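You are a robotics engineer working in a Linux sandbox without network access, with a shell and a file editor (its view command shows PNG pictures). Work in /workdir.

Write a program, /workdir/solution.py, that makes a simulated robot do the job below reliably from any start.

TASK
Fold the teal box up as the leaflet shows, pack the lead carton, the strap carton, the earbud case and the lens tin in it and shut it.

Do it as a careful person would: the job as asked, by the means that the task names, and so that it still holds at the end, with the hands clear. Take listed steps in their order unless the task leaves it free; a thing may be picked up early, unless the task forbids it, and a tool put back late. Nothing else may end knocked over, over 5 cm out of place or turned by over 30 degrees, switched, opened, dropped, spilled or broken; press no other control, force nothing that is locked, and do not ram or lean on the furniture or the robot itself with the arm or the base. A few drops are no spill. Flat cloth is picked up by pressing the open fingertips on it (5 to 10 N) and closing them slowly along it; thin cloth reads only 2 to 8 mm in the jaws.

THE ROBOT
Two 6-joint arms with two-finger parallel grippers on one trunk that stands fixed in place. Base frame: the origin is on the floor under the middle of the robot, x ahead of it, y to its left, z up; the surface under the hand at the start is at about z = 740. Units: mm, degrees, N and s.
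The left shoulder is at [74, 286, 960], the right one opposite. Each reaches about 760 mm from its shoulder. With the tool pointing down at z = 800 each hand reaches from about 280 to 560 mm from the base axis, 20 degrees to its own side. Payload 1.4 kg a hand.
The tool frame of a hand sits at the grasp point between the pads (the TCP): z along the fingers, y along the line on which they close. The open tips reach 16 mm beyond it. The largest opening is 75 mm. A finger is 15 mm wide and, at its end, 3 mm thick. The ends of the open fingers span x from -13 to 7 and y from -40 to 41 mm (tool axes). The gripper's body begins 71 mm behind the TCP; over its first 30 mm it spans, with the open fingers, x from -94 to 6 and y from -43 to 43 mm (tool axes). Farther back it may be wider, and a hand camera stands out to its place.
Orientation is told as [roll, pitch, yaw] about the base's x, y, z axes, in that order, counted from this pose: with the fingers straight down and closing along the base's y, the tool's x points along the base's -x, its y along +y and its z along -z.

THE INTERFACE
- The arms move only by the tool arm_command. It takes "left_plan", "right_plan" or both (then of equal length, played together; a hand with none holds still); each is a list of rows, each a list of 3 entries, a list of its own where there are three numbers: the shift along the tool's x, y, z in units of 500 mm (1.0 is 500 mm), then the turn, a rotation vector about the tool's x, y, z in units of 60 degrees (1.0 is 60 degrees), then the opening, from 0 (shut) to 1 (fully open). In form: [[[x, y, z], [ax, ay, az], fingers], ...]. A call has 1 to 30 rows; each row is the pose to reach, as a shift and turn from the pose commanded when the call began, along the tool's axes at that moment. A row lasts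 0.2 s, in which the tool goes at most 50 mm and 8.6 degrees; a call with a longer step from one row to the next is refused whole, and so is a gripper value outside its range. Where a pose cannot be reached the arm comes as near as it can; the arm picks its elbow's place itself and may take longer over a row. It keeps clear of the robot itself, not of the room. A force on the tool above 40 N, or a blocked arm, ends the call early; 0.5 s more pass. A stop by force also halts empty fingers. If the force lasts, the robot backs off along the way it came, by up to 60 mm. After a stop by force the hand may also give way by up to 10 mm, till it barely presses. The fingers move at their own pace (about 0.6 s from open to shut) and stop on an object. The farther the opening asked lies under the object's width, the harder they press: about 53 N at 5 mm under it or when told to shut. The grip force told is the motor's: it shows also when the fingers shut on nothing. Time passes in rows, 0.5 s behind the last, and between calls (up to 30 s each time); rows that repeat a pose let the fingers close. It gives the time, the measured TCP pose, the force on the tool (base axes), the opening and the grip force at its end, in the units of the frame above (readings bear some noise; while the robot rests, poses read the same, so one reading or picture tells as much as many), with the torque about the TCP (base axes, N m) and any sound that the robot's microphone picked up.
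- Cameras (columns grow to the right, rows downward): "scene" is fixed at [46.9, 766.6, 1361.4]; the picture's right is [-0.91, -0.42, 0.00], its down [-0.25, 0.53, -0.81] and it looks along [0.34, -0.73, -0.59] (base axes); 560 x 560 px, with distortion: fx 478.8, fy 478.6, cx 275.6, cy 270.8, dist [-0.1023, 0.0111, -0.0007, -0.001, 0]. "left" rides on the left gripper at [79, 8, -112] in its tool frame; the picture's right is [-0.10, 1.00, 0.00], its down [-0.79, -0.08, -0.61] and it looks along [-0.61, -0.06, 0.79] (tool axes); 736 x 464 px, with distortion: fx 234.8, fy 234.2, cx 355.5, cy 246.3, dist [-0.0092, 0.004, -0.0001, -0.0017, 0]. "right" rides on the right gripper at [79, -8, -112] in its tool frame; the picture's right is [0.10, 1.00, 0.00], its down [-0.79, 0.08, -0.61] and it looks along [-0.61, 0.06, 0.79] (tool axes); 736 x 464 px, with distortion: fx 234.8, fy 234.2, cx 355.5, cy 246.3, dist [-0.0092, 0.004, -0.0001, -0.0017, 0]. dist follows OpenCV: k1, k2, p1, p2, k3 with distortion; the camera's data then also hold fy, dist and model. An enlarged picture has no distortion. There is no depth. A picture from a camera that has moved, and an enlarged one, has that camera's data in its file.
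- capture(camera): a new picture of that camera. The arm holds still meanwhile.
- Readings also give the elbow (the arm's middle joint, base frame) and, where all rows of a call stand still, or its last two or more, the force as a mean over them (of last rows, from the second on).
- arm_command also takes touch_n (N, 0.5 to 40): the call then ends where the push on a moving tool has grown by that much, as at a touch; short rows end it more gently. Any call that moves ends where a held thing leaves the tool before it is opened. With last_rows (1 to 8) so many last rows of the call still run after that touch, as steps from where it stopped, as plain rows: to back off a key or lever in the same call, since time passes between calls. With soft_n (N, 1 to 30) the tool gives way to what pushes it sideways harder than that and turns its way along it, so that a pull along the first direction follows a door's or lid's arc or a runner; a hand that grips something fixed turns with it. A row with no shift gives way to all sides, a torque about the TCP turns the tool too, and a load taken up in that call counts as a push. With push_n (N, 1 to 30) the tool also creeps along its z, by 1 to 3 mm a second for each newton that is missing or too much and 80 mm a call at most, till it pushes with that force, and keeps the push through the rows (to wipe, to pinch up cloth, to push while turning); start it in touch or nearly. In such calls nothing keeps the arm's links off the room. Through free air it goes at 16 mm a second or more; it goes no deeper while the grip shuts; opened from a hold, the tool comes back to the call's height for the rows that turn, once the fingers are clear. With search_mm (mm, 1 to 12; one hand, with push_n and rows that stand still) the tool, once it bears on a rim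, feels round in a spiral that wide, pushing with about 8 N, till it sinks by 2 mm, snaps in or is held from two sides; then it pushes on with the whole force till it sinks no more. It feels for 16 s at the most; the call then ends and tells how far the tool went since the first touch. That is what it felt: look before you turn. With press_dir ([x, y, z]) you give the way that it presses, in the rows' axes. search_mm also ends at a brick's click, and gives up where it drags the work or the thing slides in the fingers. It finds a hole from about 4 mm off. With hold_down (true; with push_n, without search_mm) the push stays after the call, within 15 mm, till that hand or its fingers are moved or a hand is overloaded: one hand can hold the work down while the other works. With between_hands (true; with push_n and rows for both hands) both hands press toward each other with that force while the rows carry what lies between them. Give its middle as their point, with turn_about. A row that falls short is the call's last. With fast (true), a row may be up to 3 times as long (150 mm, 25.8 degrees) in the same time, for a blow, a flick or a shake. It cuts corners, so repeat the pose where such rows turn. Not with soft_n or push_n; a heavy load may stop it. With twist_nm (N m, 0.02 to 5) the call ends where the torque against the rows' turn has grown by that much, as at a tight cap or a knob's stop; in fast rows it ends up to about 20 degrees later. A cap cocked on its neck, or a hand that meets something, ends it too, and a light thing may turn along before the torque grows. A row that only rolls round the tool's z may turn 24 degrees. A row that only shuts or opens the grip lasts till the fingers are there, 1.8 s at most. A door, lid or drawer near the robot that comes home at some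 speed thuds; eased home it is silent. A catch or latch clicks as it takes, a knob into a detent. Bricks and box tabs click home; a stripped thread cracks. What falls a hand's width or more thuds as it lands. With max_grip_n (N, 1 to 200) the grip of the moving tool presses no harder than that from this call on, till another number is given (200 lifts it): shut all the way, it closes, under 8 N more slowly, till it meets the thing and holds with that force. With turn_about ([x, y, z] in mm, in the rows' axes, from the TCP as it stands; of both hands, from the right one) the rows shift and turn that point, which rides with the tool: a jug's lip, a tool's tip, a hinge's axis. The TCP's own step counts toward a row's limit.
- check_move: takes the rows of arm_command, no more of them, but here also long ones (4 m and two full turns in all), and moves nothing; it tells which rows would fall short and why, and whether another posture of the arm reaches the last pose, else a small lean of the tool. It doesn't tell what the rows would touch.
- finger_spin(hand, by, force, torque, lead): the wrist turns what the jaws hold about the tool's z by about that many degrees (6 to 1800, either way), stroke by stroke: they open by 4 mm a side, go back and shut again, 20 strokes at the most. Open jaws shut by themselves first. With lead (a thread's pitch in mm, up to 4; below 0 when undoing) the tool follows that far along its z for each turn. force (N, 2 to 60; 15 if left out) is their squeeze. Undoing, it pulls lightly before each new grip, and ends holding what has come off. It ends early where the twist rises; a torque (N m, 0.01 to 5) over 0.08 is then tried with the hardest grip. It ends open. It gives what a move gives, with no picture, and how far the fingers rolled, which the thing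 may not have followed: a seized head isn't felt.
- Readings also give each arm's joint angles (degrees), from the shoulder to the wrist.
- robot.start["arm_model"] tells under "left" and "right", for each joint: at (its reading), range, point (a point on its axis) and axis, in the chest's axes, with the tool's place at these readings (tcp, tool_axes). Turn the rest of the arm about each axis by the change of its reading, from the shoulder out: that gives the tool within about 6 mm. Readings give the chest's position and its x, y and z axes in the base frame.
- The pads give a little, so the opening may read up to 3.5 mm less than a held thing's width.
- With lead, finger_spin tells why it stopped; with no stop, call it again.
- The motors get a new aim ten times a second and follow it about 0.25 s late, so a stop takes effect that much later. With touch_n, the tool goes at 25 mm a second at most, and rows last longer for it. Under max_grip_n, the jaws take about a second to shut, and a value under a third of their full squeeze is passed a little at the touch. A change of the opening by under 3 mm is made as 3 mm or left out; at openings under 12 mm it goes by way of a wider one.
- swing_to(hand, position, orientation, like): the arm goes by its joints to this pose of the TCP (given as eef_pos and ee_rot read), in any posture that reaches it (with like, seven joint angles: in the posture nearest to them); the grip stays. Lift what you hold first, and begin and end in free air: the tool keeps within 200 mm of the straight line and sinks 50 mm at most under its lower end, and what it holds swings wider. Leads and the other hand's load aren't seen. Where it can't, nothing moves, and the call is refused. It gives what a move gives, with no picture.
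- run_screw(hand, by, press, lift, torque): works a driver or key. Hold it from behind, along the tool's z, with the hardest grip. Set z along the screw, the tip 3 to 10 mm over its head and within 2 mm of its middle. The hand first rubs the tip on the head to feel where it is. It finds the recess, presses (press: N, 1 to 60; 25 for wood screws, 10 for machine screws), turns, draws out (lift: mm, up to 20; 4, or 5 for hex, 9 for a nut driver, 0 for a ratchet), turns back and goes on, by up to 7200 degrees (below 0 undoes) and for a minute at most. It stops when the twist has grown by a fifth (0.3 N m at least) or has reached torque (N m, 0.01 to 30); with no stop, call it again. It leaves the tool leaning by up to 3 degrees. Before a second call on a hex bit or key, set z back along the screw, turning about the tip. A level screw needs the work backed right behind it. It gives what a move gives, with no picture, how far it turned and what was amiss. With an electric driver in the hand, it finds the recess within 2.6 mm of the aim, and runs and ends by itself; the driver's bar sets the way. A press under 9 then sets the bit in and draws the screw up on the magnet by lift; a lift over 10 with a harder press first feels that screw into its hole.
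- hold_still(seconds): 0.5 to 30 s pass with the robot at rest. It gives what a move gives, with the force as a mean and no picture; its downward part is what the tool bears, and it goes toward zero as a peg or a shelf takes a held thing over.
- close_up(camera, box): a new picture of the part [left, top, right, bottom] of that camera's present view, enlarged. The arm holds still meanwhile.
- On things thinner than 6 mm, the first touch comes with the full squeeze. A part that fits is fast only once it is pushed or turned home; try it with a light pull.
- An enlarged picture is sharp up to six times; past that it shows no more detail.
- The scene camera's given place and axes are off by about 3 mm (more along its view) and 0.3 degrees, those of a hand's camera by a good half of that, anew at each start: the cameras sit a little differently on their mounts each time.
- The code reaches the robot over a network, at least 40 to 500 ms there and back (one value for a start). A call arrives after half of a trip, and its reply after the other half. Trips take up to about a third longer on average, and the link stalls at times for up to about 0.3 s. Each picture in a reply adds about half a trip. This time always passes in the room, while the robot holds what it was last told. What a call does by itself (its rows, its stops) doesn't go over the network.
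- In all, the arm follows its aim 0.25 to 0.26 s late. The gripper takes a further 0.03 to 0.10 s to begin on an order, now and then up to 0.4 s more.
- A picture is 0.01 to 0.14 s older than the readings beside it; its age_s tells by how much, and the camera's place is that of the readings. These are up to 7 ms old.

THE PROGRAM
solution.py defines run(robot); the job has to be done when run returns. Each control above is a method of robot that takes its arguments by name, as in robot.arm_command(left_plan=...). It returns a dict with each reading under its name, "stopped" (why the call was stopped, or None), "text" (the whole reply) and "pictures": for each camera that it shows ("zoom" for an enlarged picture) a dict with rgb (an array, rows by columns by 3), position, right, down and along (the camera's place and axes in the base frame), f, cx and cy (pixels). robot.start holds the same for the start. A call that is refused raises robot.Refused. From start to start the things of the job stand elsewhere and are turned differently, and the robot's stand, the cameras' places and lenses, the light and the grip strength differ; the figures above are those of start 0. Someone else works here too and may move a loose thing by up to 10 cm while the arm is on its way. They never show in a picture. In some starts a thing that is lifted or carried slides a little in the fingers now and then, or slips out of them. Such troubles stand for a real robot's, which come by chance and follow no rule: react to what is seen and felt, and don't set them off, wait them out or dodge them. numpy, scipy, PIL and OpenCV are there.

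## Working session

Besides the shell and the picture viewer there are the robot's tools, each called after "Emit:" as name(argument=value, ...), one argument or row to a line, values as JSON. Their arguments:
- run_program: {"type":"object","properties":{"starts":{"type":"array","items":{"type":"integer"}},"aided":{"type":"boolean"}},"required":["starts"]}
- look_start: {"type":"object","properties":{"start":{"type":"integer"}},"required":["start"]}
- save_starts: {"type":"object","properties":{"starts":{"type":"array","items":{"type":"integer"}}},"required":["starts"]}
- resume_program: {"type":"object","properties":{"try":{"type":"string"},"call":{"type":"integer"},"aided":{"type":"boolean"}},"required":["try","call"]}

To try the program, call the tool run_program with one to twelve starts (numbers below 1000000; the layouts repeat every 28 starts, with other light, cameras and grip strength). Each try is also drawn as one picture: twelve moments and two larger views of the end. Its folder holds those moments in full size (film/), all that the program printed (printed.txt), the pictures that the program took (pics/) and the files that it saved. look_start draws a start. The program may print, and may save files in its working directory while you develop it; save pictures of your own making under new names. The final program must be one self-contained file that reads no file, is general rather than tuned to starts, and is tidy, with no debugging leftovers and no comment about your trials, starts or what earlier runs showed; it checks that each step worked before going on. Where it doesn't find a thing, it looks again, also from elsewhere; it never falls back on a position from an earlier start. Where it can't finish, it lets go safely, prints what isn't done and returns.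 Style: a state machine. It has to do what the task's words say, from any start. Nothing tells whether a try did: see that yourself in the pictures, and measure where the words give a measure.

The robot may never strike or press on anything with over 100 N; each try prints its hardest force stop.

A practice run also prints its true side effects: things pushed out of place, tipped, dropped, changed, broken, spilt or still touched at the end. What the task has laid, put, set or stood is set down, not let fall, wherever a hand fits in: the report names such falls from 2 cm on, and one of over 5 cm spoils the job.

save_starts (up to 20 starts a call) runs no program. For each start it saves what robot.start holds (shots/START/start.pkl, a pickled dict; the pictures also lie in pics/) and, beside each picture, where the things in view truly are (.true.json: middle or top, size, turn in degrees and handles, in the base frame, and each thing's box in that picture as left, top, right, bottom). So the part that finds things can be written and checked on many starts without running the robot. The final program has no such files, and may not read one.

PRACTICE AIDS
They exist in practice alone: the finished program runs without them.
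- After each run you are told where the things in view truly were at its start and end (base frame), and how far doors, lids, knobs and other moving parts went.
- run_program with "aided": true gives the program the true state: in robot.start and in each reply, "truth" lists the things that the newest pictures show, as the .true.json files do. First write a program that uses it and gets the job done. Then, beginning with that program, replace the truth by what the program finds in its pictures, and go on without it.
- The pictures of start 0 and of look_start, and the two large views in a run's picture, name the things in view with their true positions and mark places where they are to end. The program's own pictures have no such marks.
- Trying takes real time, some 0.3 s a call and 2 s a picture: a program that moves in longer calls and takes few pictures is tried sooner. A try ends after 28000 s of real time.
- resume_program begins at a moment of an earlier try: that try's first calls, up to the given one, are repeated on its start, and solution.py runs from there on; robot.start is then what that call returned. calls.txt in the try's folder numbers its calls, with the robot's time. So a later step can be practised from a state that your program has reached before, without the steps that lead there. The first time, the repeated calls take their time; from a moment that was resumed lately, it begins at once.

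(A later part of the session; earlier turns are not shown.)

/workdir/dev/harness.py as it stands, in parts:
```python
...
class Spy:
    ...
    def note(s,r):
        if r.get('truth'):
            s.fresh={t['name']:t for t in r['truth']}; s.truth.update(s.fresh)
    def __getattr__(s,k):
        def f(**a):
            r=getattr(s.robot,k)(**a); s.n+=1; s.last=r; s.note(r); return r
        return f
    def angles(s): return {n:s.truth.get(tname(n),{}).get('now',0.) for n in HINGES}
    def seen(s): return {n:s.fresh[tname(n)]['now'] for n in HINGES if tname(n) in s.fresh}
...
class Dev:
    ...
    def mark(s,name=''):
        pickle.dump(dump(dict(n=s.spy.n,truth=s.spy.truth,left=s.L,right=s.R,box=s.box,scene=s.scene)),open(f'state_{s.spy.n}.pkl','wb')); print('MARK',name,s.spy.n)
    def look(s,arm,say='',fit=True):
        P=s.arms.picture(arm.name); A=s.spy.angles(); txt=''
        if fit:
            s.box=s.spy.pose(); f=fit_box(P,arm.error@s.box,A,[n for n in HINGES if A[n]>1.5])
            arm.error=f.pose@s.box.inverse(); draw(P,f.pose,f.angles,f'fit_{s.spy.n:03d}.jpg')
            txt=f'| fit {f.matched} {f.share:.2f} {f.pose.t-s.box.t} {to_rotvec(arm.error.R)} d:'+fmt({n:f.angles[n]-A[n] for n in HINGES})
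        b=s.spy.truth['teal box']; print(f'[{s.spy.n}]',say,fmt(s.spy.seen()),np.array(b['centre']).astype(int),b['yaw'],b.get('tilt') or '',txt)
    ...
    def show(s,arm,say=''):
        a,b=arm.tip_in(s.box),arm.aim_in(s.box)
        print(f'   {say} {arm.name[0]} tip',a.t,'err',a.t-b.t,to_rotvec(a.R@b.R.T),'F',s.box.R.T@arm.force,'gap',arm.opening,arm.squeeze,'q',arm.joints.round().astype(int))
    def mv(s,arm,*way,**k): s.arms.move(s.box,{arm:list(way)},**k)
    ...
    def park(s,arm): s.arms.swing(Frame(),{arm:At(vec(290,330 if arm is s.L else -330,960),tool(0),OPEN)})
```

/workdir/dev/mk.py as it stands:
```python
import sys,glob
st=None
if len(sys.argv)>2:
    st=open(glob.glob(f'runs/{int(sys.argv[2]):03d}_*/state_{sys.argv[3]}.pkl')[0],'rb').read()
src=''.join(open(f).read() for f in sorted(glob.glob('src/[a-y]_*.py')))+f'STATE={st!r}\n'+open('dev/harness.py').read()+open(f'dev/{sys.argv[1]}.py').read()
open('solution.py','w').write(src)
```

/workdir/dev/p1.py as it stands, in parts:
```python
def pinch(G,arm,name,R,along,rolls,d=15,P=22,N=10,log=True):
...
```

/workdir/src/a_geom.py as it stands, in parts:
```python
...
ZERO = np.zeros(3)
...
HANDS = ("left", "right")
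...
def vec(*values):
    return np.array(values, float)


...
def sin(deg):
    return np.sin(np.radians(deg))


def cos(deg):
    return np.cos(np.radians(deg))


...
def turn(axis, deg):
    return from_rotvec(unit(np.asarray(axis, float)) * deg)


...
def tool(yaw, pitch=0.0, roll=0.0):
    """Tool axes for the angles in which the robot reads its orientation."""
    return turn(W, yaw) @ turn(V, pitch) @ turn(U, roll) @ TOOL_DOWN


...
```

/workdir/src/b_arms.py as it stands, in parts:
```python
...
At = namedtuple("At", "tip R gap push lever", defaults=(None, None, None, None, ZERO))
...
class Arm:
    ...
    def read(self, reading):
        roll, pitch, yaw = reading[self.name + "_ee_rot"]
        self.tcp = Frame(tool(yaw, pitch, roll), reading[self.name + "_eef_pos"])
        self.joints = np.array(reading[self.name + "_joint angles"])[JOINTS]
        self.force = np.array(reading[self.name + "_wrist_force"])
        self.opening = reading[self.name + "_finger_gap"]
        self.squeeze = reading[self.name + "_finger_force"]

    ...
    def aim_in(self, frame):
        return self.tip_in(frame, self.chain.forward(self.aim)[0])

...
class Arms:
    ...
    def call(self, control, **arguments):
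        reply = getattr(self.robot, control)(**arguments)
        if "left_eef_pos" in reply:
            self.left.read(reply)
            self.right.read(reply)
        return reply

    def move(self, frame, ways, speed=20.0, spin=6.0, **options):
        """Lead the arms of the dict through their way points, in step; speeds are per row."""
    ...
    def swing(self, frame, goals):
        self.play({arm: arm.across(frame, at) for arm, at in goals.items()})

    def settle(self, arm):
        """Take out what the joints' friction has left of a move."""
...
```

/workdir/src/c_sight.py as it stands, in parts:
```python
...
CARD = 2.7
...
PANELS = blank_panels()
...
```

```bash
cd /workdir; cat dev/p1.py; cat dev/e11.py | tail -20; tail -42 runs/024_start0/printed.txt | cut -c1-170
```

```text
def pinch(G,arm,name,R,along,rolls,d=15,P=22,N=10,log=True):
    p=PANELS[name]; inner=p.hinge+p.axis*along-p.outward*d+W*CARD/2
    def at(a,g,dz=0,gap=None,F=0,side=1):
        Q=turn(p.axis,a)@R; y=Q[:,1]*np.sign(Q[:,1]@p.outward)
        return At(inner+y*g/2+W*dz,Q,g if gap is None else gap,-W*F,-y*g/2*side)
    G.swing(arm,at(-3,75,45)); G.look(arm,'hover')
    G.mv(arm,at(-3,75,9)); G.arms.settle(arm); G.show(arm,'above')
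    G.mv(arm,at(-3,75,0,F=4,side=0),speed=4)
    th=0
    for k,a in enumerate(rolls):
        a0=-3 if k==0 else 0; g=d+p.length*cos(th)+1.5
        G.mv(arm,at(a0,g,F=4 if k==0 else 12,side=0 if k==0 else 1),at(a0,g,F=4 if k==0 else 12,side=0 if k==0 else 1),at(a0,g,F=P,side=.4 if k==0 else 1),speed=8)
        G.mv(arm,at(a0,g,gap=0,F=P,side=.4 if k==0 else 1),max_grip_n=N); g=arm.opening+2
        if log: G.look(arm,'sq',False); G.show(arm)
        way=[at(0,g,gap=0,F=P)]
        for b in np.linspace(0,a,7)[1:]:
            t=min(th+1.25*b,90+b); g2=g-(np.hypot(d+p.length*cos(th),p.length*sin(th))*0)
            way.append(at(b,g2,gap=0,F=P))
        G.mv(arm,*way,spin=3); G.look(arm,f'roll {a}',False); G.show(arm)
        g=arm.opening+1
        G.mv(arm,at(a,g,gap=g+3,F=12),at(a-8,75,F=12),at(0,75,F=12),speed=8); G.look(arm,'rest',False)
        th=G.spy.angles()[name]
    return at
def run(robot):
    G=Dev(robot); G.quiet=True
    R=rot([0,1,0],-25)@ori(-90,0)
    def low(u,z,Q=R,F=Z3):
        y=Q[:,1]*np.sign(Q[0,1]); return (V(u,50,z)+y*20,Q,40,F,-y*20)
    def arc(a,F=3): return low(-96.6-40*cosd(a)-2*sind(a),40*sind(a)-2*cosd(a)+1.3,rot([0,1,0],np.clip((a-50)*.4,0,25))@R,F=V(sind(a),0,cosd(a))*F)
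    def rep(s):
        G.pic('left'); print(s,'ang',G.truth['teal box left side']['now'],G.r['left_finger_force'],'F',G.B.T@G.r['left_wrist_force'],'box',G.truth['teal box']['centre'],end=' | ')
    cur=35
    for top in(45,70,95,110,125,140):
        G.mv(left=[arc(a) for a in range(cur,top+1,5)],v=6); rep(top)
        cur=max(15,top-55)
        G.mv(left=[arc(a,0) for a in range(top,cur-1,-5)],v=6); rep('back'); print()
    G.mark()
    robot.hold_still(seconds=30); G.n+=1; rep('30s')
    robot.hold_still(seconds=30); G.n+=1; rep('60s')
    G.see()
[3] hover  [411  96 741] 8.0  | fit 132 0.64 [ -1.4 -22.7   8.5] [-1.8 -1.4 -3.2] d:
   above l tip [-117.    -6.7   10.5] err [ 2.  -6.7  0.7] [-1.3 -0.1 -0.8] F [-0.3  0.3 -2.1] gap 75.0 0.1 q [ 51  32 114  29  92 -35]
[9] sq  [410  96 741] 8.0  
    l tip [-119.4   -2.3   -4.3] err [-3.7 -2.3 -5.2] [ 0.1  1.2 -0.7] F [-1.3  0.3 23.4] gap 63.4 7.6 q [ 51  35 113  28  92 -35]
[11] roll 30 LS=7 [409  95 741] 8.0  
    l tip [-108.6    1.5    3.4] err [  1.4   1.5 -15.6] [-0.1 -0.3 -0.3] F [-1.1  0.3 16.2] gap 43.2 0.0 q [ 39  55  81  65  70 -51]
[13] rest LS=7 [407  95 741] 8.0  
[16] sq LS=10 [406  94 741] 7.0  
    l tip [-125.    -2.2   -1.9] err [-9.4 -2.2 -4.6] [-0.8  2.4 -0.4] F [-1.9 -1.1 18.4] gap 57.7 8.6 q [ 50  36 112  32  87 -36]
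[18] roll 30 LS=9 [407  94 741] 7.0  
    l tip [-114.6    1.8    2.3] err [ -7.2   1.8 -15.3] [ 0.1  1.5 -0.2] F [-1.2  0.7 15.3] gap 37.0 0.1 q [ 39  56  80  66  68 -51]
[20] rest LS=9 [408  95 741] 7.0  
[23] sq LS=7 [406  94 741] 7.0  
    l tip [-128.5   -2.    -1.7] err [-13.   -2.   -4.4] [-0.2  3.2 -0.3] F [-2.9 -0.3 17.5] gap 49.8 13.7 q [ 50  36 111  33  87 -36]
[25] roll 30 LS=38 [406  94 741] 7.0  
    l tip [-120.     3.1    5.9] err [-16.    3.1  -9.8] [ 0.1  3.4 -0.7] F [-5.2  1.6 17.7] gap 49.4 12.2 q [ 39  56  80  68  67 -52]
[27] rest LS=14 [407  95 741] 7.0  
MARK  27
```

```bash
cd /workdir; cat > dev/p3.py <<'E'
def side_two(G,name,lifter,holder,tops,th0,N=6,pitch=-18,lean0=-12):
    p=PANELS[name]; s=p.outward[0]
    Rh=tool(90,-22); hold=vec(-s*30,-45,CARD)
    def at(th,F=0,gap=30,dz=0,out=0):
        lean=np.interp(th,[0,50,110],[lean0,lean0,0]); Q=turn(p.axis,lean)@tool(-90,pitch); y=Q[:,1]*np.sign(Q[:,1]@p.outward)
        if th<=90: tip=p.hinge+p.outward*(p.length*cos(th)+CARD/2*sin(th)+out)+W*(p.length*sin(th)-CARD/2*cos(th)-np.interp(th,[0,th0,45,90],[0,p.length*sin(th0),p.length*sin(th0),14])+dz)
        else: tip=p.hinge+p.outward*(38*cos(th)+CARD/2*sin(th))+W*(38*sin(th)-CARD/2*cos(th))
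        tip=tip+V*40
        if th<90: push=-p.outward*np.interp(th,[0,15,40,90],[N,N,6,3.5])+W*np.interp(th,[0,th0,th0+5,50,90],[-1,-1,1,1,0])
        else: push=3.5*(-p.outward*sin(th)+W*cos(th))
        return At(tip-y*gap/2,Q,gap,push*F,y*gap/2)
    def both(way,**k): G.arms.move(G.box,{lifter:way,holder:[At(push=-W*18-U*a.push[0]*.5) for a in way]},**k)
    G.mv(lifter,at(th0,dz=40,out=7)); G.swing(holder,At(hold+vec(0,-70,110),Rh,60)); G.look(lifter,'L'); G.look(holder,'H')
    G.arms.move(G.box,{lifter:[at(th0,dz=9,out=7)],holder:[At(hold+W*15)]}); G.arms.settle(lifter); G.show(lifter)
    G.arms.move(G.box,{lifter:[at(th0,dz=2,out=7)._replace(push=-W*1)],holder:[At(hold),At(push=-W*18)]},speed=4); G.show(lifter); G.show(holder)
    both([at(th0,dz=1,out=0)._replace(push=-W*1-p.outward*4),at(th0,1,dz=1),at(th0,1,dz=1)],speed=3); G.look(lifter,'pre',False); G.show(lifter); G.mark()
    cur=th0
    for top in tops:
        both([at(t,1) for t in np.arange(cur+2.5,top+1,2.5)],speed=5); G.look(lifter,f'to {top}',False); G.show(lifter); cur=top
        if top>=90:
            cur=top-65; both([at(t,0) for t in np.arange(top,cur-1,-5)],speed=6); G.look(lifter,'rest',False)
    return at
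E
(cat dev/p1.py dev/p3.py; cat <<'E'
def run(robot):
    G=Dev(robot); L,R=G.L,G.R
    G.park(R)
    pinch(G,L,'left side',tool(-90),0,[25],log=False); G.mv(L,At(L.aim_in(G.box).t+W*40,push=ZERO),max_grip_n=200); G.mark()
    at=side_two(G,'left side',L,R,(20,50,90,110,130,150),G.spy.angles()['left side'])
    G.mark()
E
) > dev/e13.py; python3 dev/mk.py e13
```

```text
(no output)
```

Emit:
run_program(
  starts=[26],
  aided=true,
)

```text
start 26: the program crashed; ended at 13 s after 8 calls; force stops 1, the hardest at 40 N; side effects: order box is still touched; picture: runs/030_start26/film.png
truly, at the start (base frame, mm): teal box middle [451.0, 101.0, 741.0], turned 1.0 degrees; lead carton middle [348.0, -240.0, 750.0], turned 31.0 degrees; teal box inside top [451.0, 102.0, 743.0], turned 1.0 degrees; strap carton middle [307.0, -84.0, 748.0], turned 18.0 degrees; earbud case middle [502.0, -375.0, 750.0], turned 60.0 degrees; lens tin middle [497.0, -198.0, 749.0], turned 52.0 degrees; teal box left front ear middle [331.0, -5.0, 741.0], turned to -0.0 degrees (shut 90.0, open 0.0); teal box left side middle [328.0, 98.0, 741.0], turned to 0.0 degrees (shut 90.0, open 0.0); teal box front wall middle [454.0, -3.0, 741.0], turned to -0.0 degrees (shut 90.0, open 0.0); teal box left back ear middle [326.0, 200.0, 741.0], turned to 0.0 degrees (shut 90.0, open 0.0); teal box wall top middle [455.0, -32.0, 741.0], turned to -0.0 degrees (shut 90.0, open 0.0); teal box inner wall middle [455.0, -62.0, 741.0], turned to -0.0 degrees (shut 90.0, open 0.0); teal box back wall middle [449.0, 204.0, 741.0], turned to -0.0 degrees (shut 90.0, open 0.0); yellow lead middle [337.0, -535.0, 742.0]; small yellow plug middle [457.0, -511.0, 744.0], turned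 -90.0 degrees; teal box left lid wing middle [334.0, 302.0, 741.0], turned to 0.0 degrees (shut 90.0, open 0.0)
truly, at the end (base frame, mm): teal box middle [451.0, 100.0, 741.0], turned 1.0 degrees; lead carton middle [348.0, -240.0, 750.0], turned 31.0 degrees; teal box inside top [450.0, 102.0, 743.0], turned 1.0 degrees; strap carton middle [307.0, -84.0, 748.0], turned 18.0 degrees; earbud case middle [502.0, -375.0, 750.0], turned 60.0 degrees; lens tin middle [497.0, -198.0, 749.0], turned 52.0 degrees; teal box left side middle [327.0, 98.0, 742.0], turned to 0.6 degrees (shut 90.0, open 0.0); teal box left back ear middle [325.0, 200.0, 742.0], turned to 0.1 degrees (shut 90.0, open 0.0); teal box left front ear middle [330.0, -5.0, 742.0], turned to 0.0 degrees (shut 90.0, open 0.0); teal box back wall middle [448.0, 203.0, 742.0], turned to 0.0 degrees (shut 90.0, open 0.0); teal box front wall middle [453.0, -3.0, 742.0], turned to 0.1 degrees (shut 90.0, open 0.0); teal box wall top middle [453.0, -33.0, 742.0], turned to -0.0 degrees (shut 90.0, open 0.0); teal box left lid wing middle [334.0, 302.0, 742.0], turned to 0.0 degrees (shut 90.0, open 0.0); teal box inner wall middle [454.0, -62.0, 742.0], turned to -0.0 degrees (shut 90.0, open 0.0); teal box lid middle [446.0, 301.0, 742.0], turned to -0.0 degrees (shut 90.0, open 0.0); teal box right side middle [574.0, 103.0, 742.0], turned to 0.0 degrees (shut 90.0, open 0.0)
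truly, parts that move: teal box left front ear turns from 90 (shut) to 0 (open) degrees: -0 at the start, -0 to -0 on the way, 0 at the end; teal box left side turns from 90 (shut) to 0 (open) degrees: 0 at the start, 0 to 0.6 on the way, 0.6 at the end; teal box front wall turns from 90 (shut) to 0 (open) degrees: -0 at the start, -0 to 0.1 on the way, 0.1 at the end; teal box left back ear turns from 90 (shut) to 0 (open) degrees: 0 at the start, 0 to 0.1 on the way, 0.1 at the end; teal box wall top turns from 90 (shut) to 0 (open) degrees: -0 at the start, -0 to -0 on the way, -0 at the end; teal box inner wall turns from 90 (shut) to 0 (open) degrees: -0 at the start, -0 to -0 on the way, -0 at the end; teal box back wall turns from 90 (shut) to 0 (open) degrees: -0 at the start, -0 to 0.1 on the way, 0 at the end; teal box left lid wing turns from 90 (shut) to 0 (open) degrees: 0 at the start, 0 to 0 on the way, 0 at the end
[3] hover  [451 101 741] 1.0  | fit 160 0.80 [-2.7  6.9 -2.5] [0.2 1.3 0.5] d:
   above l tip [-118.9   -1.2    7.6] err [ 0.2 -1.2 -2.2] [-0.6 -0.1 -0.3] F [ 1.6 -2.7 -1.5] gap 75.0 0.1 q [ 42  35 112  32  91 -47]
Traceback (most recent call last):
  File "solution.py", line 659, in run
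    pinch(G,L,'left side',tool(-90),0,[25],log=False); G.mv(L,At(L.aim_in(G.box).t+W*40,push=ZERO),max_grip_n=200); G.mark()
    ~~~~~^^^^^^^^^^^^^^^^^^^^^^^^^^^^^^^^^^^^^^^^^^^^
  File "solution.py", line 623, in pinch
    G.mv(arm,at(a0,g,gap=0,F=P,side=.4 if k==0 else 1),max_grip_n=N); g=arm.opening+2
    ~~~~^^^^^^^^^^^^^^^^^^^^^^^^^^^^^^^^^^^^^^^^^^^^^^^^^^^^^^^^^^^^
  File "solution.py", line 608, in mv
    def mv(s,arm,*way,**k): s.arms.move(s.box,{arm:list(way)},**k)
                            ~~~~~~~~~~~^^^^^^^^^^^^^^^^^^^^^^^^^^^
  File "solution.py", line 254, in move
    self.play({arm: arm.along(frame, own, counts) for arm, own in stations.items()}, **options)
    ~~~~~~~~~^^^^^^^^^^^^^^^^^^^^^^^^^^^^^^^^^^^^^^^^^^^^^^^^^^^^^^^^^^^^^^^^^^^^^^^^^^^^^^^^^^
  File "solution.py", line 285, in play
    raise Trouble(f"a move ended early: {reply['stopped'] or why[0]}")
<run_path>.Trouble: a move ended early: stopped in row 1 (left hand): the force on the tool passed its limit at 40 N (the readings are from after the stop); the commanded pose is now the measured one
```

```bash
cd /workdir; cut -c1-260 runs/030_start26/calls.txt; ls runs/030_start26; python3 - <<'E'
import pickle
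d=pickle.load(open('shots/26/start.pkl','rb')); print(d.keys()); print(d['text'][:1500])
E
```

```text
1 1.7 s arm_command
2 5.3 s arm_command
3 5.5 s capture
4 7.0 s arm_command
5 8.0 s arm_command
6 9.3 s arm_command
7 11.2 s arm_command
8 12.7 s arm_command
calls.txt
film
film.png
fit_003.jpg
pics
printed.txt
solution.py
dict_keys(['stopped', 'text', 'clock', 'left_eef_pos', 'left_ee_rot', 'left_wrist_force', 'left_wrist_torque', 'left_finger_gap', 'left_finger_force', 'left_joint angles', 'left_elbow', 'right_eef_pos', 'right_ee_rot', 'right_wrist_force', 'right_wrist_torque', 'right_finger_gap', 'right_finger_force', 'right_joint angles', 'right_elbow', 'chest position', 'chest axes', 'pictures', 'arm_model'])
clock: 0.0
left_eef_pos: [272.2, 25.4, 984.9]
left_ee_rot: [0.0, -0.6, -0.6]
left_wrist_force: [-0.4, -0.6, -0.5]
left_wrist_torque: [0.01, -0.03, 0.0]
left_finger_gap: 75.0
left_finger_force: 0.0
left_joint angles: [47.2, 23.0, 0.0, 75.6, 81.0, 90.4, 46.6]
left_elbow: [144.0, 210.1, 1203.0]
right_eef_pos: [306.7, -246.7, 949.8]
right_ee_rot: [0.5, 0.2, 0.4]
right_wrist_force: [-0.2, 0.1, -0.3]
right_wrist_torque: [-0.03, -0.03, -0.03]
right_finger_gap: 75.0
right_finger_force: 0.1
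right_joint angles: [10.2, 5.6, 0.0, 105.6, 68.8, 89.5, 9.8]
right_elbow: [105.0, -292.2, 1222.9]
chest position: [0.0, 0.1, 960.1]
chest axes: [[1.0, -0.0002, 0.0], [0.0002, 1.0, 0.0], [0.0, 0.0, 1.0]]
```

```bash
cd /workdir; python3 - <<'E'
s=open('dev/harness.py').read()
s=s.replace("s.n+=1; s.last=r; s.note(r); return r","s.n+=1; s.last=r; s.note(r); s.log(k,a,r); return r")
s=s.replace("    def angles(s):","""    def log(s,k,a,r):
        if k!='arm_command': return
        with open('log.txt','a') as f:
            for h in HANDS:
                if h+'_plan' in a: f.write(f"{s.n} {h[0]} n={len(a[h+'_plan'])} p={r[h+'_eef_pos']} r={r[h+'_ee_rot']} F={r[h+'_wrist_force']} g={r[h+'_finger_gap']},{r[h+'_finger_force']} {r['stopped'] or ''} {[l for l in r['text'].splitlines() if 'sound' in l or 'heard' in l] or ''}\\n")
    def angles(s):""")
open('dev/harness.py','w').write(s)
s=open('dev/p1.py').read()
s=s.replace("G.mv(arm,at(-3,75,0,F=4,side=0),speed=4)","G.mv(arm,at(-3,75,0,F=4,side=0),speed=4); G.show(arm,'down')").replace("speed=8)\n        G.mv(arm,at(a0,g,gap=0","speed=8); G.show(arm,'press')\n        G.mv(arm,at(a0,g,gap=0").replace("P=22","P=17")
open('dev/p1.py','w').write(s)
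E
(cat dev/p1.py dev/p3.py; cat <<'E'
def run(robot):
    G=Dev(robot); L,R=G.L,G.R
    G.park(R)
    pinch(G,L,'left side',tool(-90),0,[25],log=True); G.mv(L,At(L.aim_in(G.box).t+W*40,push=ZERO),max_grip_n=200); G.mark()
    at=side_two(G,'left side',L,R,(20,50,90,110,130,150),G.spy.angles()['left side'])
    G.mark()
E
) > dev/e13.py; python3 dev/mk.py e13
```

```text
(no output)
```

Emit:
run_program(
  starts=[26],
  aided=true,
)

```text
start 26: the program ran to its end; ended at 93 s after 46 calls; force stops 0; side effects: order box is still touched; picture: runs/031_start26/film.png
truly, at the start (base frame, mm): teal box middle [451.0, 101.0, 741.0], turned 1.0 degrees; lead carton middle [348.0, -240.0, 750.0], turned 31.0 degrees; teal box inside top [451.0, 102.0, 743.0], turned 1.0 degrees; strap carton middle [307.0, -84.0, 748.0], turned 18.0 degrees; earbud case middle [502.0, -375.0, 750.0], turned 60.0 degrees; lens tin middle [497.0, -198.0, 749.0], turned 52.0 degrees; teal box left front ear middle [331.0, -5.0, 741.0], turned to -0.0 degrees (shut 90.0, open 0.0); teal box left side middle [328.0, 98.0, 741.0], turned to 0.0 degrees (shut 90.0, open 0.0); teal box front wall middle [454.0, -3.0, 741.0], turned to -0.0 degrees (shut 90.0, open 0.0); teal box left back ear middle [326.0, 200.0, 741.0], turned to 0.0 degrees (shut 90.0, open 0.0); teal box wall top middle [455.0, -32.0, 741.0], turned to -0.0 degrees (shut 90.0, open 0.0); teal box inner wall middle [455.0, -62.0, 741.0], turned to -0.0 degrees (shut 90.0, open 0.0); teal box back wall middle [449.0, 204.0, 741.0], turned to -0.0 degrees (shut 90.0, open 0.0); yellow lead middle [337.0, -535.0, 742.0]; small yellow plug middle [457.0, -511.0, 744.0], turned -90.0 degrees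; teal box left lid wing middle [334.0, 302.0, 741.0], turned to 0.0 degrees (shut 90.0, open 0.0)
truly, at the end (base frame, mm): teal box middle [445.0, 99.0, 741.0], turned 0.0 degrees; lead carton middle [348.0, -240.0, 750.0], turned 31.0 degrees; teal box inside top [445.0, 101.0, 743.0], turned 0.0 degrees; strap carton middle [307.0, -84.0, 748.0], turned 18.0 degrees; earbud case middle [502.0, -375.0, 750.0], turned 60.0 degrees; teal box front wall middle [446.0, -4.0, 742.0], turned to 0.1 degrees (shut 90.0, open 0.0); teal box left side middle [323.0, 99.0, 750.0], turned to 17.6 degrees (shut 90.0, open 0.0); teal box left back ear middle [323.0, 201.0, 750.0], turned to 0.0 degrees (shut 90.0, open 0.0); teal box wall top middle [446.0, -34.0, 742.0], turned to -0.0 degrees (shut 90.0, open 0.0); teal box right front ear middle [569.0, -3.0, 742.0], turned to 0.1 degrees (shut 90.0, open 0.0); teal box right side middle [568.0, 100.0, 742.0], turned to 0.0 degrees (shut 90.0, open 0.0); teal box inner wall middle [446.0, -63.0, 742.0], turned to -0.0 degrees (shut 90.0, open 0.0); teal box back wall middle [445.0, 202.0, 741.0], turned to 0.0 degrees (shut 90.0, open 0.0); teal box left front ear middle [324.0, -4.0, 749.0], turned to -0.0 degrees (shut 90.0, open 0.0); teal box left lid wing middle [332.0, 303.0, 742.0], turned to 0.0 degrees (shut 90.0, open 0.0); teal box right back ear middle [568.0, 202.0, 742.0], turned to 0.0 degrees (shut 90.0, open 0.0)
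truly, parts that move: teal box left front ear turns from 90 (shut) to 0 (open) degrees: -0 at the start, -0 to -0 on the way, -0 at the end; teal box left side turns from 90 (shut) to 0 (open) degrees: 0 at the start, 0 to 47.4 on the way, 17.6 at the end; teal box front wall turns from 90 (shut) to 0 (open) degrees: -0 at the start, -0 to 0.1 on the way, 0.1 at the end; teal box left back ear turns from 90 (shut) to 0 (open) degrees: 0 at the start, 0 to 0.1 on the way, 0 at the end; teal box wall top turns from 90 (shut) to 0 (open) degrees: -0 at the start, -0 to -0 on the way, -0 at the end; teal box inner wall turns from 90 (shut) to 0 (open) degrees: -0 at the start, -0 to -0 on the way, -0 at the end; teal box back wall turns from 90 (shut) to 0 (open) degrees: -0 at the start, -0 to 0.1 on the way, 0 at the end; teal box left lid wing turns from 90 (shut) to 0 (open) degrees: 0 at the start, 0 to 0 on the way, 0 at the end
   0.8] err [-4.1 -0.3  0. ] [-0.4  1.  -0.5] F [0.1 0.4 7.1] gap 75.0 0.0 q [ 42  36 112  31  90 -47]
   press l tip [-124.2    0.1   -0.1] err [-8.4  0.1 -1. ] [ 0.2  1.8 -0.5] F [-2.9 -0.5 16.9] gap 67.8 0.1 q [ 42  37 111  32  90 -47]
[9] sq  [450 100 741] 1.0  
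    l tip [-120.5   -0.1   -0.3] err [-4.8 -0.1 -1.2] [ 0.4  1.3 -0.5] F [-3.7  0.3 17.9] gap 58.0 12.9 q [ 42  37 111  32  91 -47]
[11] roll 25 LS=8 [445  99 741] 1.0  
    l tip [-99.9  -4.3   4.6] err [  8.9  -4.3 -10.8] [-1.6 -1.2 -1. ] F [-0.1  0.4 12.3] gap 0.0 34.6 q [ 33  57  76  68  75 -59]
[13] rest LS=8 [444  99 741] 1.0  
MARK  14
[17] L LS=8 [444  99 741] 1.0  | fit 199 0.70 [-3.8  3.6 -5.1] [ 0.1  1.5 -0.1] d:
[18] H LS=8 [444  99 741] 1.0  | fit 267 0.78 [0.9 6.5 8.2] [ 2.  -0.4 -0.5] d:
    l tip [-140.3   39.5   12.2] err [ 0.3 -0.6  0.1] [-0.2 -0.3  0.1] F [ 1.9 -0.5 -0.6] gap 30.0 0.1 q [ 36  15 146   0  82 -54]
    l tip [-143.3   42.8    4.5] err [-2.7  2.8 -0.7] [0.3 0.2 0.3] F [-0.9  0.2  5.9] gap 30.0 0.2 q [ 36  16 146  -1  82 -54]
    r tip [ 26.6 -46.7  -2.9] err [-3.4 -1.7 -5.6] [-1.   0.4  0.1] F [-0.3 -0.5 19. ] gap 60.0 0.1 q [ 39  70  45  52  73 -50]
[23] pre LS=6 [444  99 741] 1.0  
    l tip [-128.5   38.5    7. ] err [ 5.  -1.5  2.8] [-0.2 -0.9 -0.2] F [-7.6  0.9  2.6] gap 30.5 2.6 q [ 34  18 144  -1  82 -55]
MARK  23
[25] to 20 LS=16 [445  99 741] 1.0  
    l tip [-126.5   38.1   16.3] err [ 4.6 -1.9  2.1] [-0.1 -0.7 -0.3] F [-4.7 -0.  -4.6] gap 30.5 2.2 q [ 34  16 143   2  82 -56]
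[27] to 50 LS=38 [445  99 741] 1.0  
    l tip [-117.4   39.1   35. ] err [-1.1 -0.9 -0.6] [-0.5  0.1 -0.4] F [-6.9 -0.5 -3.4] gap 30.5 1.7 q [ 32  14 139   9  80 -57]
[29] to 90 LS=47 [445  99 741] 0.0  
    l tip [-111.3   39.4   38.4] err [-28.3  -0.6  -1.9] [-0.5  5.8 -0. ] F [-10.6   0.5   2.6] gap 30.8 3.6 q [ 27  22 124  28  72 -60]
[31] rest LS=13 [445  99 741] 0.0  
[34] to 110 LS=18 [445  99 741] 0.0  
    l tip [-47.9  33.8  44.3] err [22.  -6.3  6.8] [-1.  -5.  -0.8] F [-4.8  1.4  1.1] gap 30.0 0.1 q [ 25  27 115  27  74 -64]
[36] rest LS=18 [445  99 741] 0.0  
[39] to 130 LS=18 [445  99 741] 0.0  
    l tip [-52.4  33.6  35.5] err [ 5.9 -6.4  4.2] [-1.1 -1.8 -1.6] F [-7.1  1.1  4.6] gap 29.8 0.1 q [ 24  30 113  29  73 -65]
[41] rest LS=18 [445  99 741] 0.0  
[44] to 150 LS=18 [445  99 741] 0.0  
    l tip [-54.   34.1  35.8] err [-4.6 -5.9 14.3] [-1.4  0.3 -2.1] F [-12.5   3.8  14.1] gap 29.2 0.1 q [ 24  31 110  32  72 -66]
[46] rest LS=18 [445  99 741] 0.0  
MARK  46
```

```bash
cd /workdir; cat > dev/e15.py <<'E'
def run(robot):
    G=Dev(robot); L,R=G.L,G.R; lifter,holder=L,R
    p=PANELS['left side']; th0=7
    def at(th,F=1,gap=30):
        lean=np.interp(th,[0,20,60,110],[-12,-20,-20,0]); Q=turn(p.axis,lean)@tool(-90,-18); y=Q[:,1]*np.sign(Q[:,1]@p.outward)
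        if th<=90: tip=p.hinge+p.outward*(p.length*cos(th)+CARD/2*sin(th))+W*(p.length*sin(th)-CARD/2*cos(th)-np.interp(th,[0,60,90],[5,5,12]))
        else: tip=p.hinge+p.outward*(40*cos(th)+CARD/2*sin(th))+W*(40*sin(th)-CARD/2*cos(th))
        tip=tip+V*40
        push=7*(-p.outward*max(sin(th),.8*(th<90))+W*min(cos(th),.4))
        return At(tip-y*gap/2,Q,gap,push*F,y*gap/2)
    def both(way,**k): G.arms.move(G.box,{lifter:way,holder:[At(push=-W*18-U*a.push[0]*.5) for a in way]},**k)
    cur=th0
    for top in (30,50,70,90,110,130,150):
        both([at(t,1) for t in np.arange(cur+4,top+3,4)[:-1]]+[at(top)],speed=5); G.look(lifter,f'to {top}',False); G.show(lifter); cur=top
        if top>=90:
            G.mark(); cur=top*.37+5; both([at(t,np.interp(t,[cur,top],[0,.6])) for t in np.arange(top,cur-1,-5)],speed=6); G.look(lifter,'rest',False); G.show(lifter)
E
python3 dev/mk.py e15 31 23
```

```text
(no output)
```

Emit:
resume_program(
  try="031_start26",
  call=23,
  aided=true,
)

```text
start 26: the program crashed; ended at 58 s after 11 calls; force stops 0; side effects: order box is still touched; picture: runs/032_start26/film.png
truly, at the start (base frame, mm): teal box middle [451.0, 101.0, 741.0], turned 1.0 degrees; lead carton middle [348.0, -240.0, 750.0], turned 31.0 degrees; teal box inside top [451.0, 102.0, 743.0], turned 1.0 degrees; strap carton middle [307.0, -84.0, 748.0], turned 18.0 degrees; earbud case middle [502.0, -375.0, 750.0], turned 60.0 degrees; lens tin middle [497.0, -198.0, 749.0], turned 52.0 degrees; teal box left front ear middle [331.0, -5.0, 741.0], turned to -0.0 degrees (shut 90.0, open 0.0); teal box left side middle [328.0, 98.0, 741.0], turned to 0.0 degrees (shut 90.0, open 0.0); teal box front wall middle [454.0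, -3.0, 741.0], turned to -0.0 degrees (shut 90.0, open 0.0); teal box left back ear middle [326.0, 200.0, 741.0], turned to 0.0 degrees (shut 90.0, open 0.0); teal box wall top middle [455.0, -32.0, 741.0], turned to -0.0 degrees (shut 90.0, open 0.0); teal box inner wall middle [455.0, -62.0, 741.0], turned to -0.0 degrees (shut 90.0, open 0.0); teal box back wall middle [449.0, 204.0, 741.0], turned to -0.0 degrees (shut 90.0, open 0.0); yellow lead middle [337.0, -535.0, 742.0]; small yellow plug middle [457.0, -511.0, 744.0], turned -90.0 degrees; teal box left lid wing middle [334.0, 302.0, 741.0], turned to 0.0 degrees (shut 90.0, open 0.0)
truly, at the end (base frame, mm): teal box middle [445.0, 99.0, 741.0], turned 1.0 degrees; lead carton middle [348.0, -240.0, 750.0], turned 31.0 degrees; teal box inside top [445.0, 101.0, 743.0], turned 1.0 degrees; strap carton middle [307.0, -84.0, 748.0], turned 18.0 degrees; earbud case middle [502.0, -375.0, 750.0], turned 60.0 degrees; lens tin middle [497.0, -198.0, 749.0], turned 52.0 degrees; teal box front wall middle [446.0, -4.0, 742.0], turned to 0.1 degrees (shut 90.0, open 0.0); teal box wall top middle [446.0, -34.0, 742.0], turned to -0.0 degrees (shut 90.0, open 0.0); teal box right front ear middle [569.0, -2.0, 742.0], turned to 0.1 degrees (shut 90.0, open 0.0); teal box right side middle [568.0, 100.0, 742.0], turned to 0.0 degrees (shut 90.0, open 0.0); teal box left side middle [325.0, 98.0, 755.0], turned to 30.8 degrees (shut 90.0, open 0.0); teal box back wall middle [443.0, 202.0, 741.0], turned to 0.0 degrees (shut 90.0, open 0.0); teal box inner wall middle [446.0, -64.0, 742.0], turned to -0.0 degrees (shut 90.0, open 0.0); teal box left back ear middle [324.0, 200.0, 755.0], turned to 0.0 degrees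 (shut 90.0, open 0.0); teal box left front ear middle [326.0, -5.0, 755.0], turned to -0.0 degrees (shut 90.0, open 0.0); teal box right back ear middle [566.0, 203.0, 742.0], turned to 0.0 degrees (shut 90.0, open 0.0)
truly, parts that move: teal box left front ear turns from 90 (shut) to 0 (open) degrees: -0 at the start, -0 to -0 on the way, -0 at the end; teal box left side turns from 90 (shut) to 0 (open) degrees: 0 at the start, 0 to 60.7 on the way, 30.8 at the end; teal box front wall turns from 90 (shut) to 0 (open) degrees: -0 at the start, -0 to 0.1 on the way, 0.1 at the end; teal box left back ear turns from 90 (shut) to 0 (open) degrees: 0 at the start, 0 to 0.1 on the way, 0 at the end; teal box wall top turns from 90 (shut) to 0 (open) degrees: -0 at the start, -0 to -0 on the way, -0 at the end; teal box inner wall turns from 90 (shut) to 0 (open) degrees: -0 at the start, -0 to -0 on the way, -0 at the end; teal box back wall turns from 90 (shut) to 0 (open) degrees: -0 at the start, -0 to 0.1 on the way, 0 at the end; teal box left lid wing turns from 90 (shut) to 0 (open) degrees: 0 at the start, 0 to 0 on the way, 0 at the end
[25] to 30 LS=29 [445  99 741] 1.0  
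    l tip [-122.6   38.2   30. ] err [ 5.5 -1.8  3.7] [-0.1 -1.3  0.2] F [-5.5 -0.  -5.1] gap 30.5 2.7 q [ 37  11 149  -6  88 -54]
[27] to 50 LS=61 [445  99 741] 1.0  
    l tip [-103.7   35.3   50.6] err [13.2 -4.7 10.2] [-0.4 -2.9  0.1] F [-3.3 -0.3 -3.4] gap 30.5 1.7 q [ 36   9 145  -2  88 -56]
[29] to 70 LS=42 [445  99 741] 1.0  
    l tip [-50.1  25.7  81. ] err [ 51.1 -14.3  34.6] [ -3.1 -11.4   0.7] F [-2.   0.2  1.1] gap 30.0 0.0 q [ 31  10 136   0  86 -60]
[31] to 90 LS=42 [445  99 741] 1.0  
    l tip [-32.4  28.7  68.8] err [ 50.7 -11.3  25.5] [ -2.4 -11.7  -0.1] F [-3.1  0.1 -0.1] gap 30.0 0.1 q [ 27  18 126  10  81 -63]
MARK  31
[33] rest LS=30 [445  99 741] 1.0  
    l tip [-121.3   40.6   35.4] err [1.8 0.6 1.6] [-0.  -1.1  0.4] F [0.1 0.7 2.1] gap 30.0 0.0 q [ 37  10 148  -4  87 -55]
Traceback (most recent call last):
  File "solution.py", line 629, in run
    both([at(t,1) for t in np.arange(cur+4,top+3,4)[:-1]]+[at(top)],speed=5); G.look(lifter,f'to {top}',False); G.show(lifter); cur=top
    ~~~~^^^^^^^^^^^^^^^^^^^^^^^^^^^^^^^^^^^^^^^^^^^^^^^^^^^^^^^^^^^^^^^^^^^^
  File "solution.py", line 626, in both
    def both(way,**k): G.arms.move(G.box,{lifter:way,holder:[At(push=-W*18-U*a.push[0]*.5) for a in way]},**k)
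                       ~~~~~~~~~~~^^^^^^^^^^^^^^^^^^^^^^^^^^^^^^^^^^^^^^^^^^^^^^^^^^^^^^^^^^^^^^^^^^^^^^^^^^^^
  File "solution.py", line 254, in move
    self.play({arm: arm.along(frame, own, counts) for arm, own in stations.items()}, **options)
    ~~~~~~~~~^^^^^^^^^^^^^^^^^^^^^^^^^^^^^^^^^^^^^^^^^^^^^^^^^^^^^^^^^^^^^^^^^^^^^^^^^^^^^^^^^^
  File "solution.py", line 285, in play
    raise Trouble(f"a move ended early: {reply['stopped'] or why[0]}")
<run_path>.Trouble: a move ended early: left hand out of reach, approached as far as the arm can: row 15 (row 15: the arm would meet the other arm; short by 4.0 mm and 2.0 degrees)
```

```bash
cd /workdir; cat > dev/e15.py <<'E'
def run(robot):
    G=Dev(robot); L,R=G.L,G.R; lifter,holder=L,R
    p=PANELS['left side']; th0=7
    def at(th,h,lean,F=1,gap=30):
        Q=turn(p.axis,lean)@tool(-90,-18); y=Q[:,1]*np.sign(Q[:,1]@p.outward)
        edge=p.hinge+p.outward*(p.length*cos(th)+CARD/2*sin(th))+W*(p.length*sin(th)-CARD/2*cos(th))
        down=turn(p.axis,lean)@-W; tip=edge+down*(edge[2]-h)/-down[2]+V*40
        push=5*(-p.outward*max(sin(th),.8)+W*min(cos(th),.3))
        return At(tip-y*gap/2,Q,gap,push*F,y*gap/2)
    def both(way,**k): G.arms.move(G.box,{lifter:way,holder:[At(push=-W*18-U*a.push[0]*.5) for a in way]},**k)
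    def grip(th,gap=0,r=30,F=0,pitch=-18):
        Q=turn(p.axis,th-90)@tool(-90,pitch); return At(p.hinge+(p.outward*cos(th)+W*sin(th))*r+V*40,Q,gap,-W*F)
    for a in ((15,8,-20),(28,17,-25),(45,22,-25),(60,24,-25)):
        both([at(*a)],speed=3,spin=3); G.look(lifter,f'to {a}',False); G.show(lifter)
    both([grip(65)],speed=4); G.look(lifter,'grip',False); G.show(lifter); G.mark()
    G.mv(holder,At(push=ZERO),At(holder.aim_in(G.box).t+vec(0,-40,60)))
    cur=65
    for top in (90,100,110,120):
        G.mv(lifter,*[grip(t,F=3) for t in np.arange(cur+5,top+1,5)],speed=5,spin=4); G.look(lifter,f'to {top}',False); G.show(lifter)
        cur=top-20; G.mv(lifter,grip(top-8,F=2),grip(top-8,30),grip(cur,30),speed=6);  G.look(lifter,'rest',False); G.mark()
        if top==90:
            G.arms.call('hold_still',seconds=20); G.look(lifter,'rest 20s',False)
        G.mv(lifter,grip(cur))
E
python3 dev/mk.py e15 31 23
```

```text
(no output)
```

Emit:
resume_program(
  try="031_start26",
  call=23,
  aided=true,
)

```text
start 26: the program ran to its end; ended at 99 s after 33 calls; force stops 0; side effects: none; picture: runs/033_start26/film.png
truly, at the start (base frame, mm): teal box middle [451.0, 101.0, 741.0], turned 1.0 degrees; lead carton middle [348.0, -240.0, 750.0], turned 31.0 degrees; teal box inside top [451.0, 102.0, 743.0], turned 1.0 degrees; strap carton middle [307.0, -84.0, 748.0], turned 18.0 degrees; earbud case middle [502.0, -375.0, 750.0], turned 60.0 degrees; lens tin middle [497.0, -198.0, 749.0], turned 52.0 degrees; teal box left front ear middle [331.0, -5.0, 741.0], turned to -0.0 degrees (shut 90.0, open 0.0); teal box left side middle [328.0, 98.0, 741.0], turned to 0.0 degrees (shut 90.0, open 0.0); teal box front wall middle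 [454.0, -3.0, 741.0], turned to -0.0 degrees (shut 90.0, open 0.0); teal box left back ear middle [326.0, 200.0, 741.0], turned to 0.0 degrees (shut 90.0, open 0.0); teal box wall top middle [455.0, -32.0, 741.0], turned to -0.0 degrees (shut 90.0, open 0.0); teal box inner wall middle [455.0, -62.0, 741.0], turned to -0.0 degrees (shut 90.0, open 0.0); teal box back wall middle [449.0, 204.0, 741.0], turned to -0.0 degrees (shut 90.0, open 0.0); yellow lead middle [337.0, -535.0, 742.0]; small yellow plug middle [457.0, -511.0, 744.0], turned -90.0 degrees; teal box left lid wing middle [334.0, 302.0, 741.0], turned to 0.0 degrees (shut 90.0, open 0.0)
truly, at the end (base frame, mm): teal box middle [461.0, 100.0, 742.0], turned -3.0 degrees; lead carton middle [348.0, -240.0, 750.0], turned 31.0 degrees; teal box inside top [461.0, 101.0, 743.0], turned -3.0 degrees; strap carton middle [307.0, -84.0, 748.0], turned 18.0 degrees; teal box left side middle [341.0, 106.0, 753.0], turned to 25.6 degrees (shut 90.0, open 0.0); teal box left back ear middle [346.0, 208.0, 753.0], turned to 0.0 degrees (shut 90.0, open 0.0); teal box front wall middle [456.0, -4.0, 742.0], turned to 0.0 degrees (shut 90.0, open 0.0); teal box wall top middle [455.0, -33.0, 742.0], turned to 0.0 degrees (shut 90.0, open 0.0); teal box inner wall middle [453.0, -63.0, 742.0], turned to 0.0 degrees (shut 90.0, open 0.0); teal box right front ear middle [579.0, -9.0, 742.0], turned to 0.3 degrees (shut 90.0, open 0.0); teal box back wall middle [466.0, 203.0, 742.0], turned to -0.0 degrees (shut 90.0, open 0.0); teal box left front ear middle [336.0, 3.0, 753.0], turned to -0.0 degrees (shut 90.0, open 0.0); teal box right side middle [584.0, 94.0, 742.0], turned to 0.1 degrees (shut 90.0,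 open 0.0); teal box left lid wing middle [359.0, 309.0, 742.0], turned to 0.0 degrees (shut 90.0, open 0.0); teal box lid middle [471.0, 301.0, 741.0], turned to 0.0 degrees (shut 90.0, open 0.0); teal box right back ear middle [589.0, 196.0, 742.0], turned to 0.6 degrees (shut 90.0, open 0.0)
truly, parts that move: teal box left front ear turns from 90 (shut) to 0 (open) degrees: -0 at the start, -0 to -0 on the way, -0 at the end; teal box left side turns from 90 (shut) to 0 (open) degrees: 0 at the start, 0 to 71.1 on the way, 25.6 at the end; teal box front wall turns from 90 (shut) to 0 (open) degrees: -0 at the start, -0 to 0.2 on the way, 0 at the end; teal box left back ear turns from 90 (shut) to 0 (open) degrees: 0 at the start, 0 to 0.1 on the way, 0 at the end; teal box wall top turns from 90 (shut) to 0 (open) degrees: -0 at the start, -0 to -0 on the way, 0 at the end; teal box inner wall turns from 90 (shut) to 0 (open) degrees: -0 at the start, -0 to -0 on the way, 0 at the end; teal box back wall turns from 90 (shut) to 0 (open) degrees: -0 at the start, -0 to 0.6 on the way, -0 at the end; teal box left lid wing turns from 90 (shut) to 0 (open) degrees: 0 at the start, 0 to 0 on the way, 0 at the end
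[25] to (15, 8, -20) LS=15 [444  99 741] 1.0  
    l tip [-128.1   38.1   16.4] err [ 2.9 -1.9  3.3] [-0.5 -0.4  0.1] F [-1.4 -2.  -2.5] gap 30.5 1.8 q [ 38  14 150 -10  87 -54]
[27] to (28, 17, -25) LS=22 [445  99 741] 1.0  
    l tip [-126.1   38.6   24.5] err [-0.1 -1.4  1.1] [-0.7  0.4  0.2] F [-0.7 -1.  -2.8] gap 30.5 2.0 q [ 39  11 153 -14  90 -53]
[29] to (45, 22, -25) LS=22 [445  99 741] 0.0  
    l tip [-124.7   39.5   23.8] err [-11.   -0.5  -4.6] [-0.2  2.5 -0.8] F [-8.8  1.3  0.4] gap 30.5 3.2 q [ 38  12 151 -10  88 -55]
[31] to (60, 24, -25) LS=19 [447 100 741] 0.0  
    l tip [-122.5   41.9   20.2] err [-22.4   1.9 -10.2] [ 0.3  4.7 -0.9] F [-10.6   1.3   0.8] gap 30.8 3.8 q [ 36  13 149  -7  86 -56]
[33] grip LS=35 [450  99 741] -2.0  
    l tip [-124.    45.    27.3] err [-14.7   5.   -1.3] [ 1.6  2.2 -1.7] F [-4.4  1.8  7.7] gap 5.0 57.1 q [ 37  11 151  -8  89 -57]
MARK  33
[36] to 90 LS=71 [475  97 741] 1.0  
    l tip [-80.3  36.1  47.6] err [16.3 -3.9 16.3] [-0.1 -4.1 -0.8] F [-4.3  1.  14. ] gap 2.8 57.0 q [ 27  22 121  26  75 -62]
[38] rest LS=31 [476  97 741] 0.0  
MARK  38
[40] rest 20s LS=31 [476  97 741] 0.0  
[43] to 100 LS=26 [479  96 741] -1.0  
    l tip [-89.3  40.3  26.5] err [ 2.1  0.3 -4.4] [ 0.1 -0.5 -0.4] F [-2.3  0.3  0.3] gap 0.0 44.3 q [ 24  33 110  40  69 -64]
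[45] rest LS=26 [470  98 741] -2.0  
MARK  45
[48] to 110 LS=26 [470  98 741] -2.0  
    l tip [-81.3  39.4  24.2] err [ 5.  -0.6 -5.4] [-0.1 -1.3 -0.3] F [-4.5  0.9  0.8] gap 0.0 43.9 q [ 22  43  96  53  66 -67]
[50] rest LS=26 [467  99 741] -2.0  
MARK  50
[53] to 120 LS=26 [467  99 741] -2.0  
    l tip [-72.3  39.1  18.8] err [ 9.3 -0.9 -8.5] [-0.4 -2.3 -0.5] F [-3.8 -0.   1.7] gap 0.0 44.1 q [ 20  54  80  67  63 -70]
[55] rest LS=26 [461 100 742] -3.0  
MARK  55
```

```bash
cd /workdir; cat > dev/p4.py <<'E'
def pinch(G,arm,name,R,along,top=30,P=14,log=True,d1=3):
    p=PANELS[name]; L=p.length
    def at(a,g,dz=0,F=0,side=1,out=0):
        Q=turn(p.axis,a)@R; y=Q[:,1]*np.sign(Q[:,1]@p.outward)
        inner=p.hinge+p.axis*along-p.outward*(g-L-out)+W*(CARD/2+dz)
        return At(inner+y*g/2,Q,g,-W*F,-y*g/2*side)
    G.swing(arm,at(-2,75,45,out=7)); G.look(arm,'hover')
    G.mv(arm,at(-2,75,9,out=6)); G.arms.settle(arm)
    G.mv(arm,at(-2,75,0,F=4,side=0,out=6),at(-2,75,0,F=4,side=0,out=6),speed=4); G.show(arm,'down')
    G.mv(arm,at(-2,L+17,0,F=4,side=0),at(-2,L+17,0,F=P,side=.6),speed=4); G.show(arm,'press')
    G.mv(arm,at(-1,L+13.5,0,F=P,side=.8)); G.look(arm,'sq',False); G.show(arm)
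    way=[at(a,L+d,F=P) for a,d in ((5,10),(13,6.5),(22,d1),(top,d1))]
    if log:
        for w in way: G.mv(arm,w,spin=3); G.look(arm,f'roll',False); G.show(arm)
    else: G.mv(arm,*way,spin=3); G.look(arm,f'roll',False); G.show(arm)
    G.mv(arm,at(top*.7,L+d1,F=P),spin=3); G.look(arm,'back',False); G.show(arm)
    G.mv(arm,at(top*.7,L+d1+5,F=8,out=5),at(top*.5,75,F=4,out=12),at(0,75,30,out=12),speed=8); G.look(arm,'rest',False)
def push(G,name,lifter,holder,th0,lean,pitch=-18,tops=(45,70,85)):
    p=PANELS[name]; s=p.outward[0]; L=p.length
    Rh=tool(90,-22); hold=vec(-s*15,-48,CARD); deep=min(L*sin(th0)-4,22)
    def at(th,F=1,gap=36,out=0,dz=0):
        Q=turn(p.axis,lean)@tool(-90,pitch); y=Q[:,1]*np.sign(Q[:,1]@p.outward)
        edge=p.hinge+p.outward*(L*cos(th)+CARD/2*sin(th)+out)+W*(L*sin(th)-CARD/2*cos(th)+dz)
        tip=edge+turn(p.axis,lean)@-W*deep+V*42
        return At(tip-y*gap/2,Q,gap,4.5*F*(-p.outward*max(sin(th),.8)+W*min(cos(th),.5)),y*gap/2)
    def both(way,**k): G.arms.move(G.box,{lifter:way,holder:[At(push=-W*18-U*a.push[0]*.5) for a in way]},**k)
    G.mv(lifter,at(th0,0,out=8,dz=30)); G.swing(holder,At(hold+vec(0,-70,110),Rh,50)); G.look(lifter,'L'); G.look(holder,'H')
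    G.arms.move(G.box,{lifter:[at(th0,0,out=8)],holder:[At(hold+W*15)]})
    G.mv(holder,At(hold),At(push=-W*18),speed=4)
    both([at(th0,1)],speed=3); G.look(lifter,'pre',False); G.show(lifter); G.mark()
    cur=th0
    for top in tops:
        both([at(t) for t in np.linspace(cur,top,6)[1:]],speed=5); G.look(lifter,f'to {top}',False); G.show(lifter); cur=top
    G.mark()
def run(robot):
    G=Dev(robot); L,R=G.L,G.R
    G.park(R)
    pinch(G,L,'left side',tool(-90),0); G.mark()
    push(G,'left side',L,R,G.spy.angles()['left side'],-10)
E
python3 dev/mk.py p4
```

```text
(no output)
```

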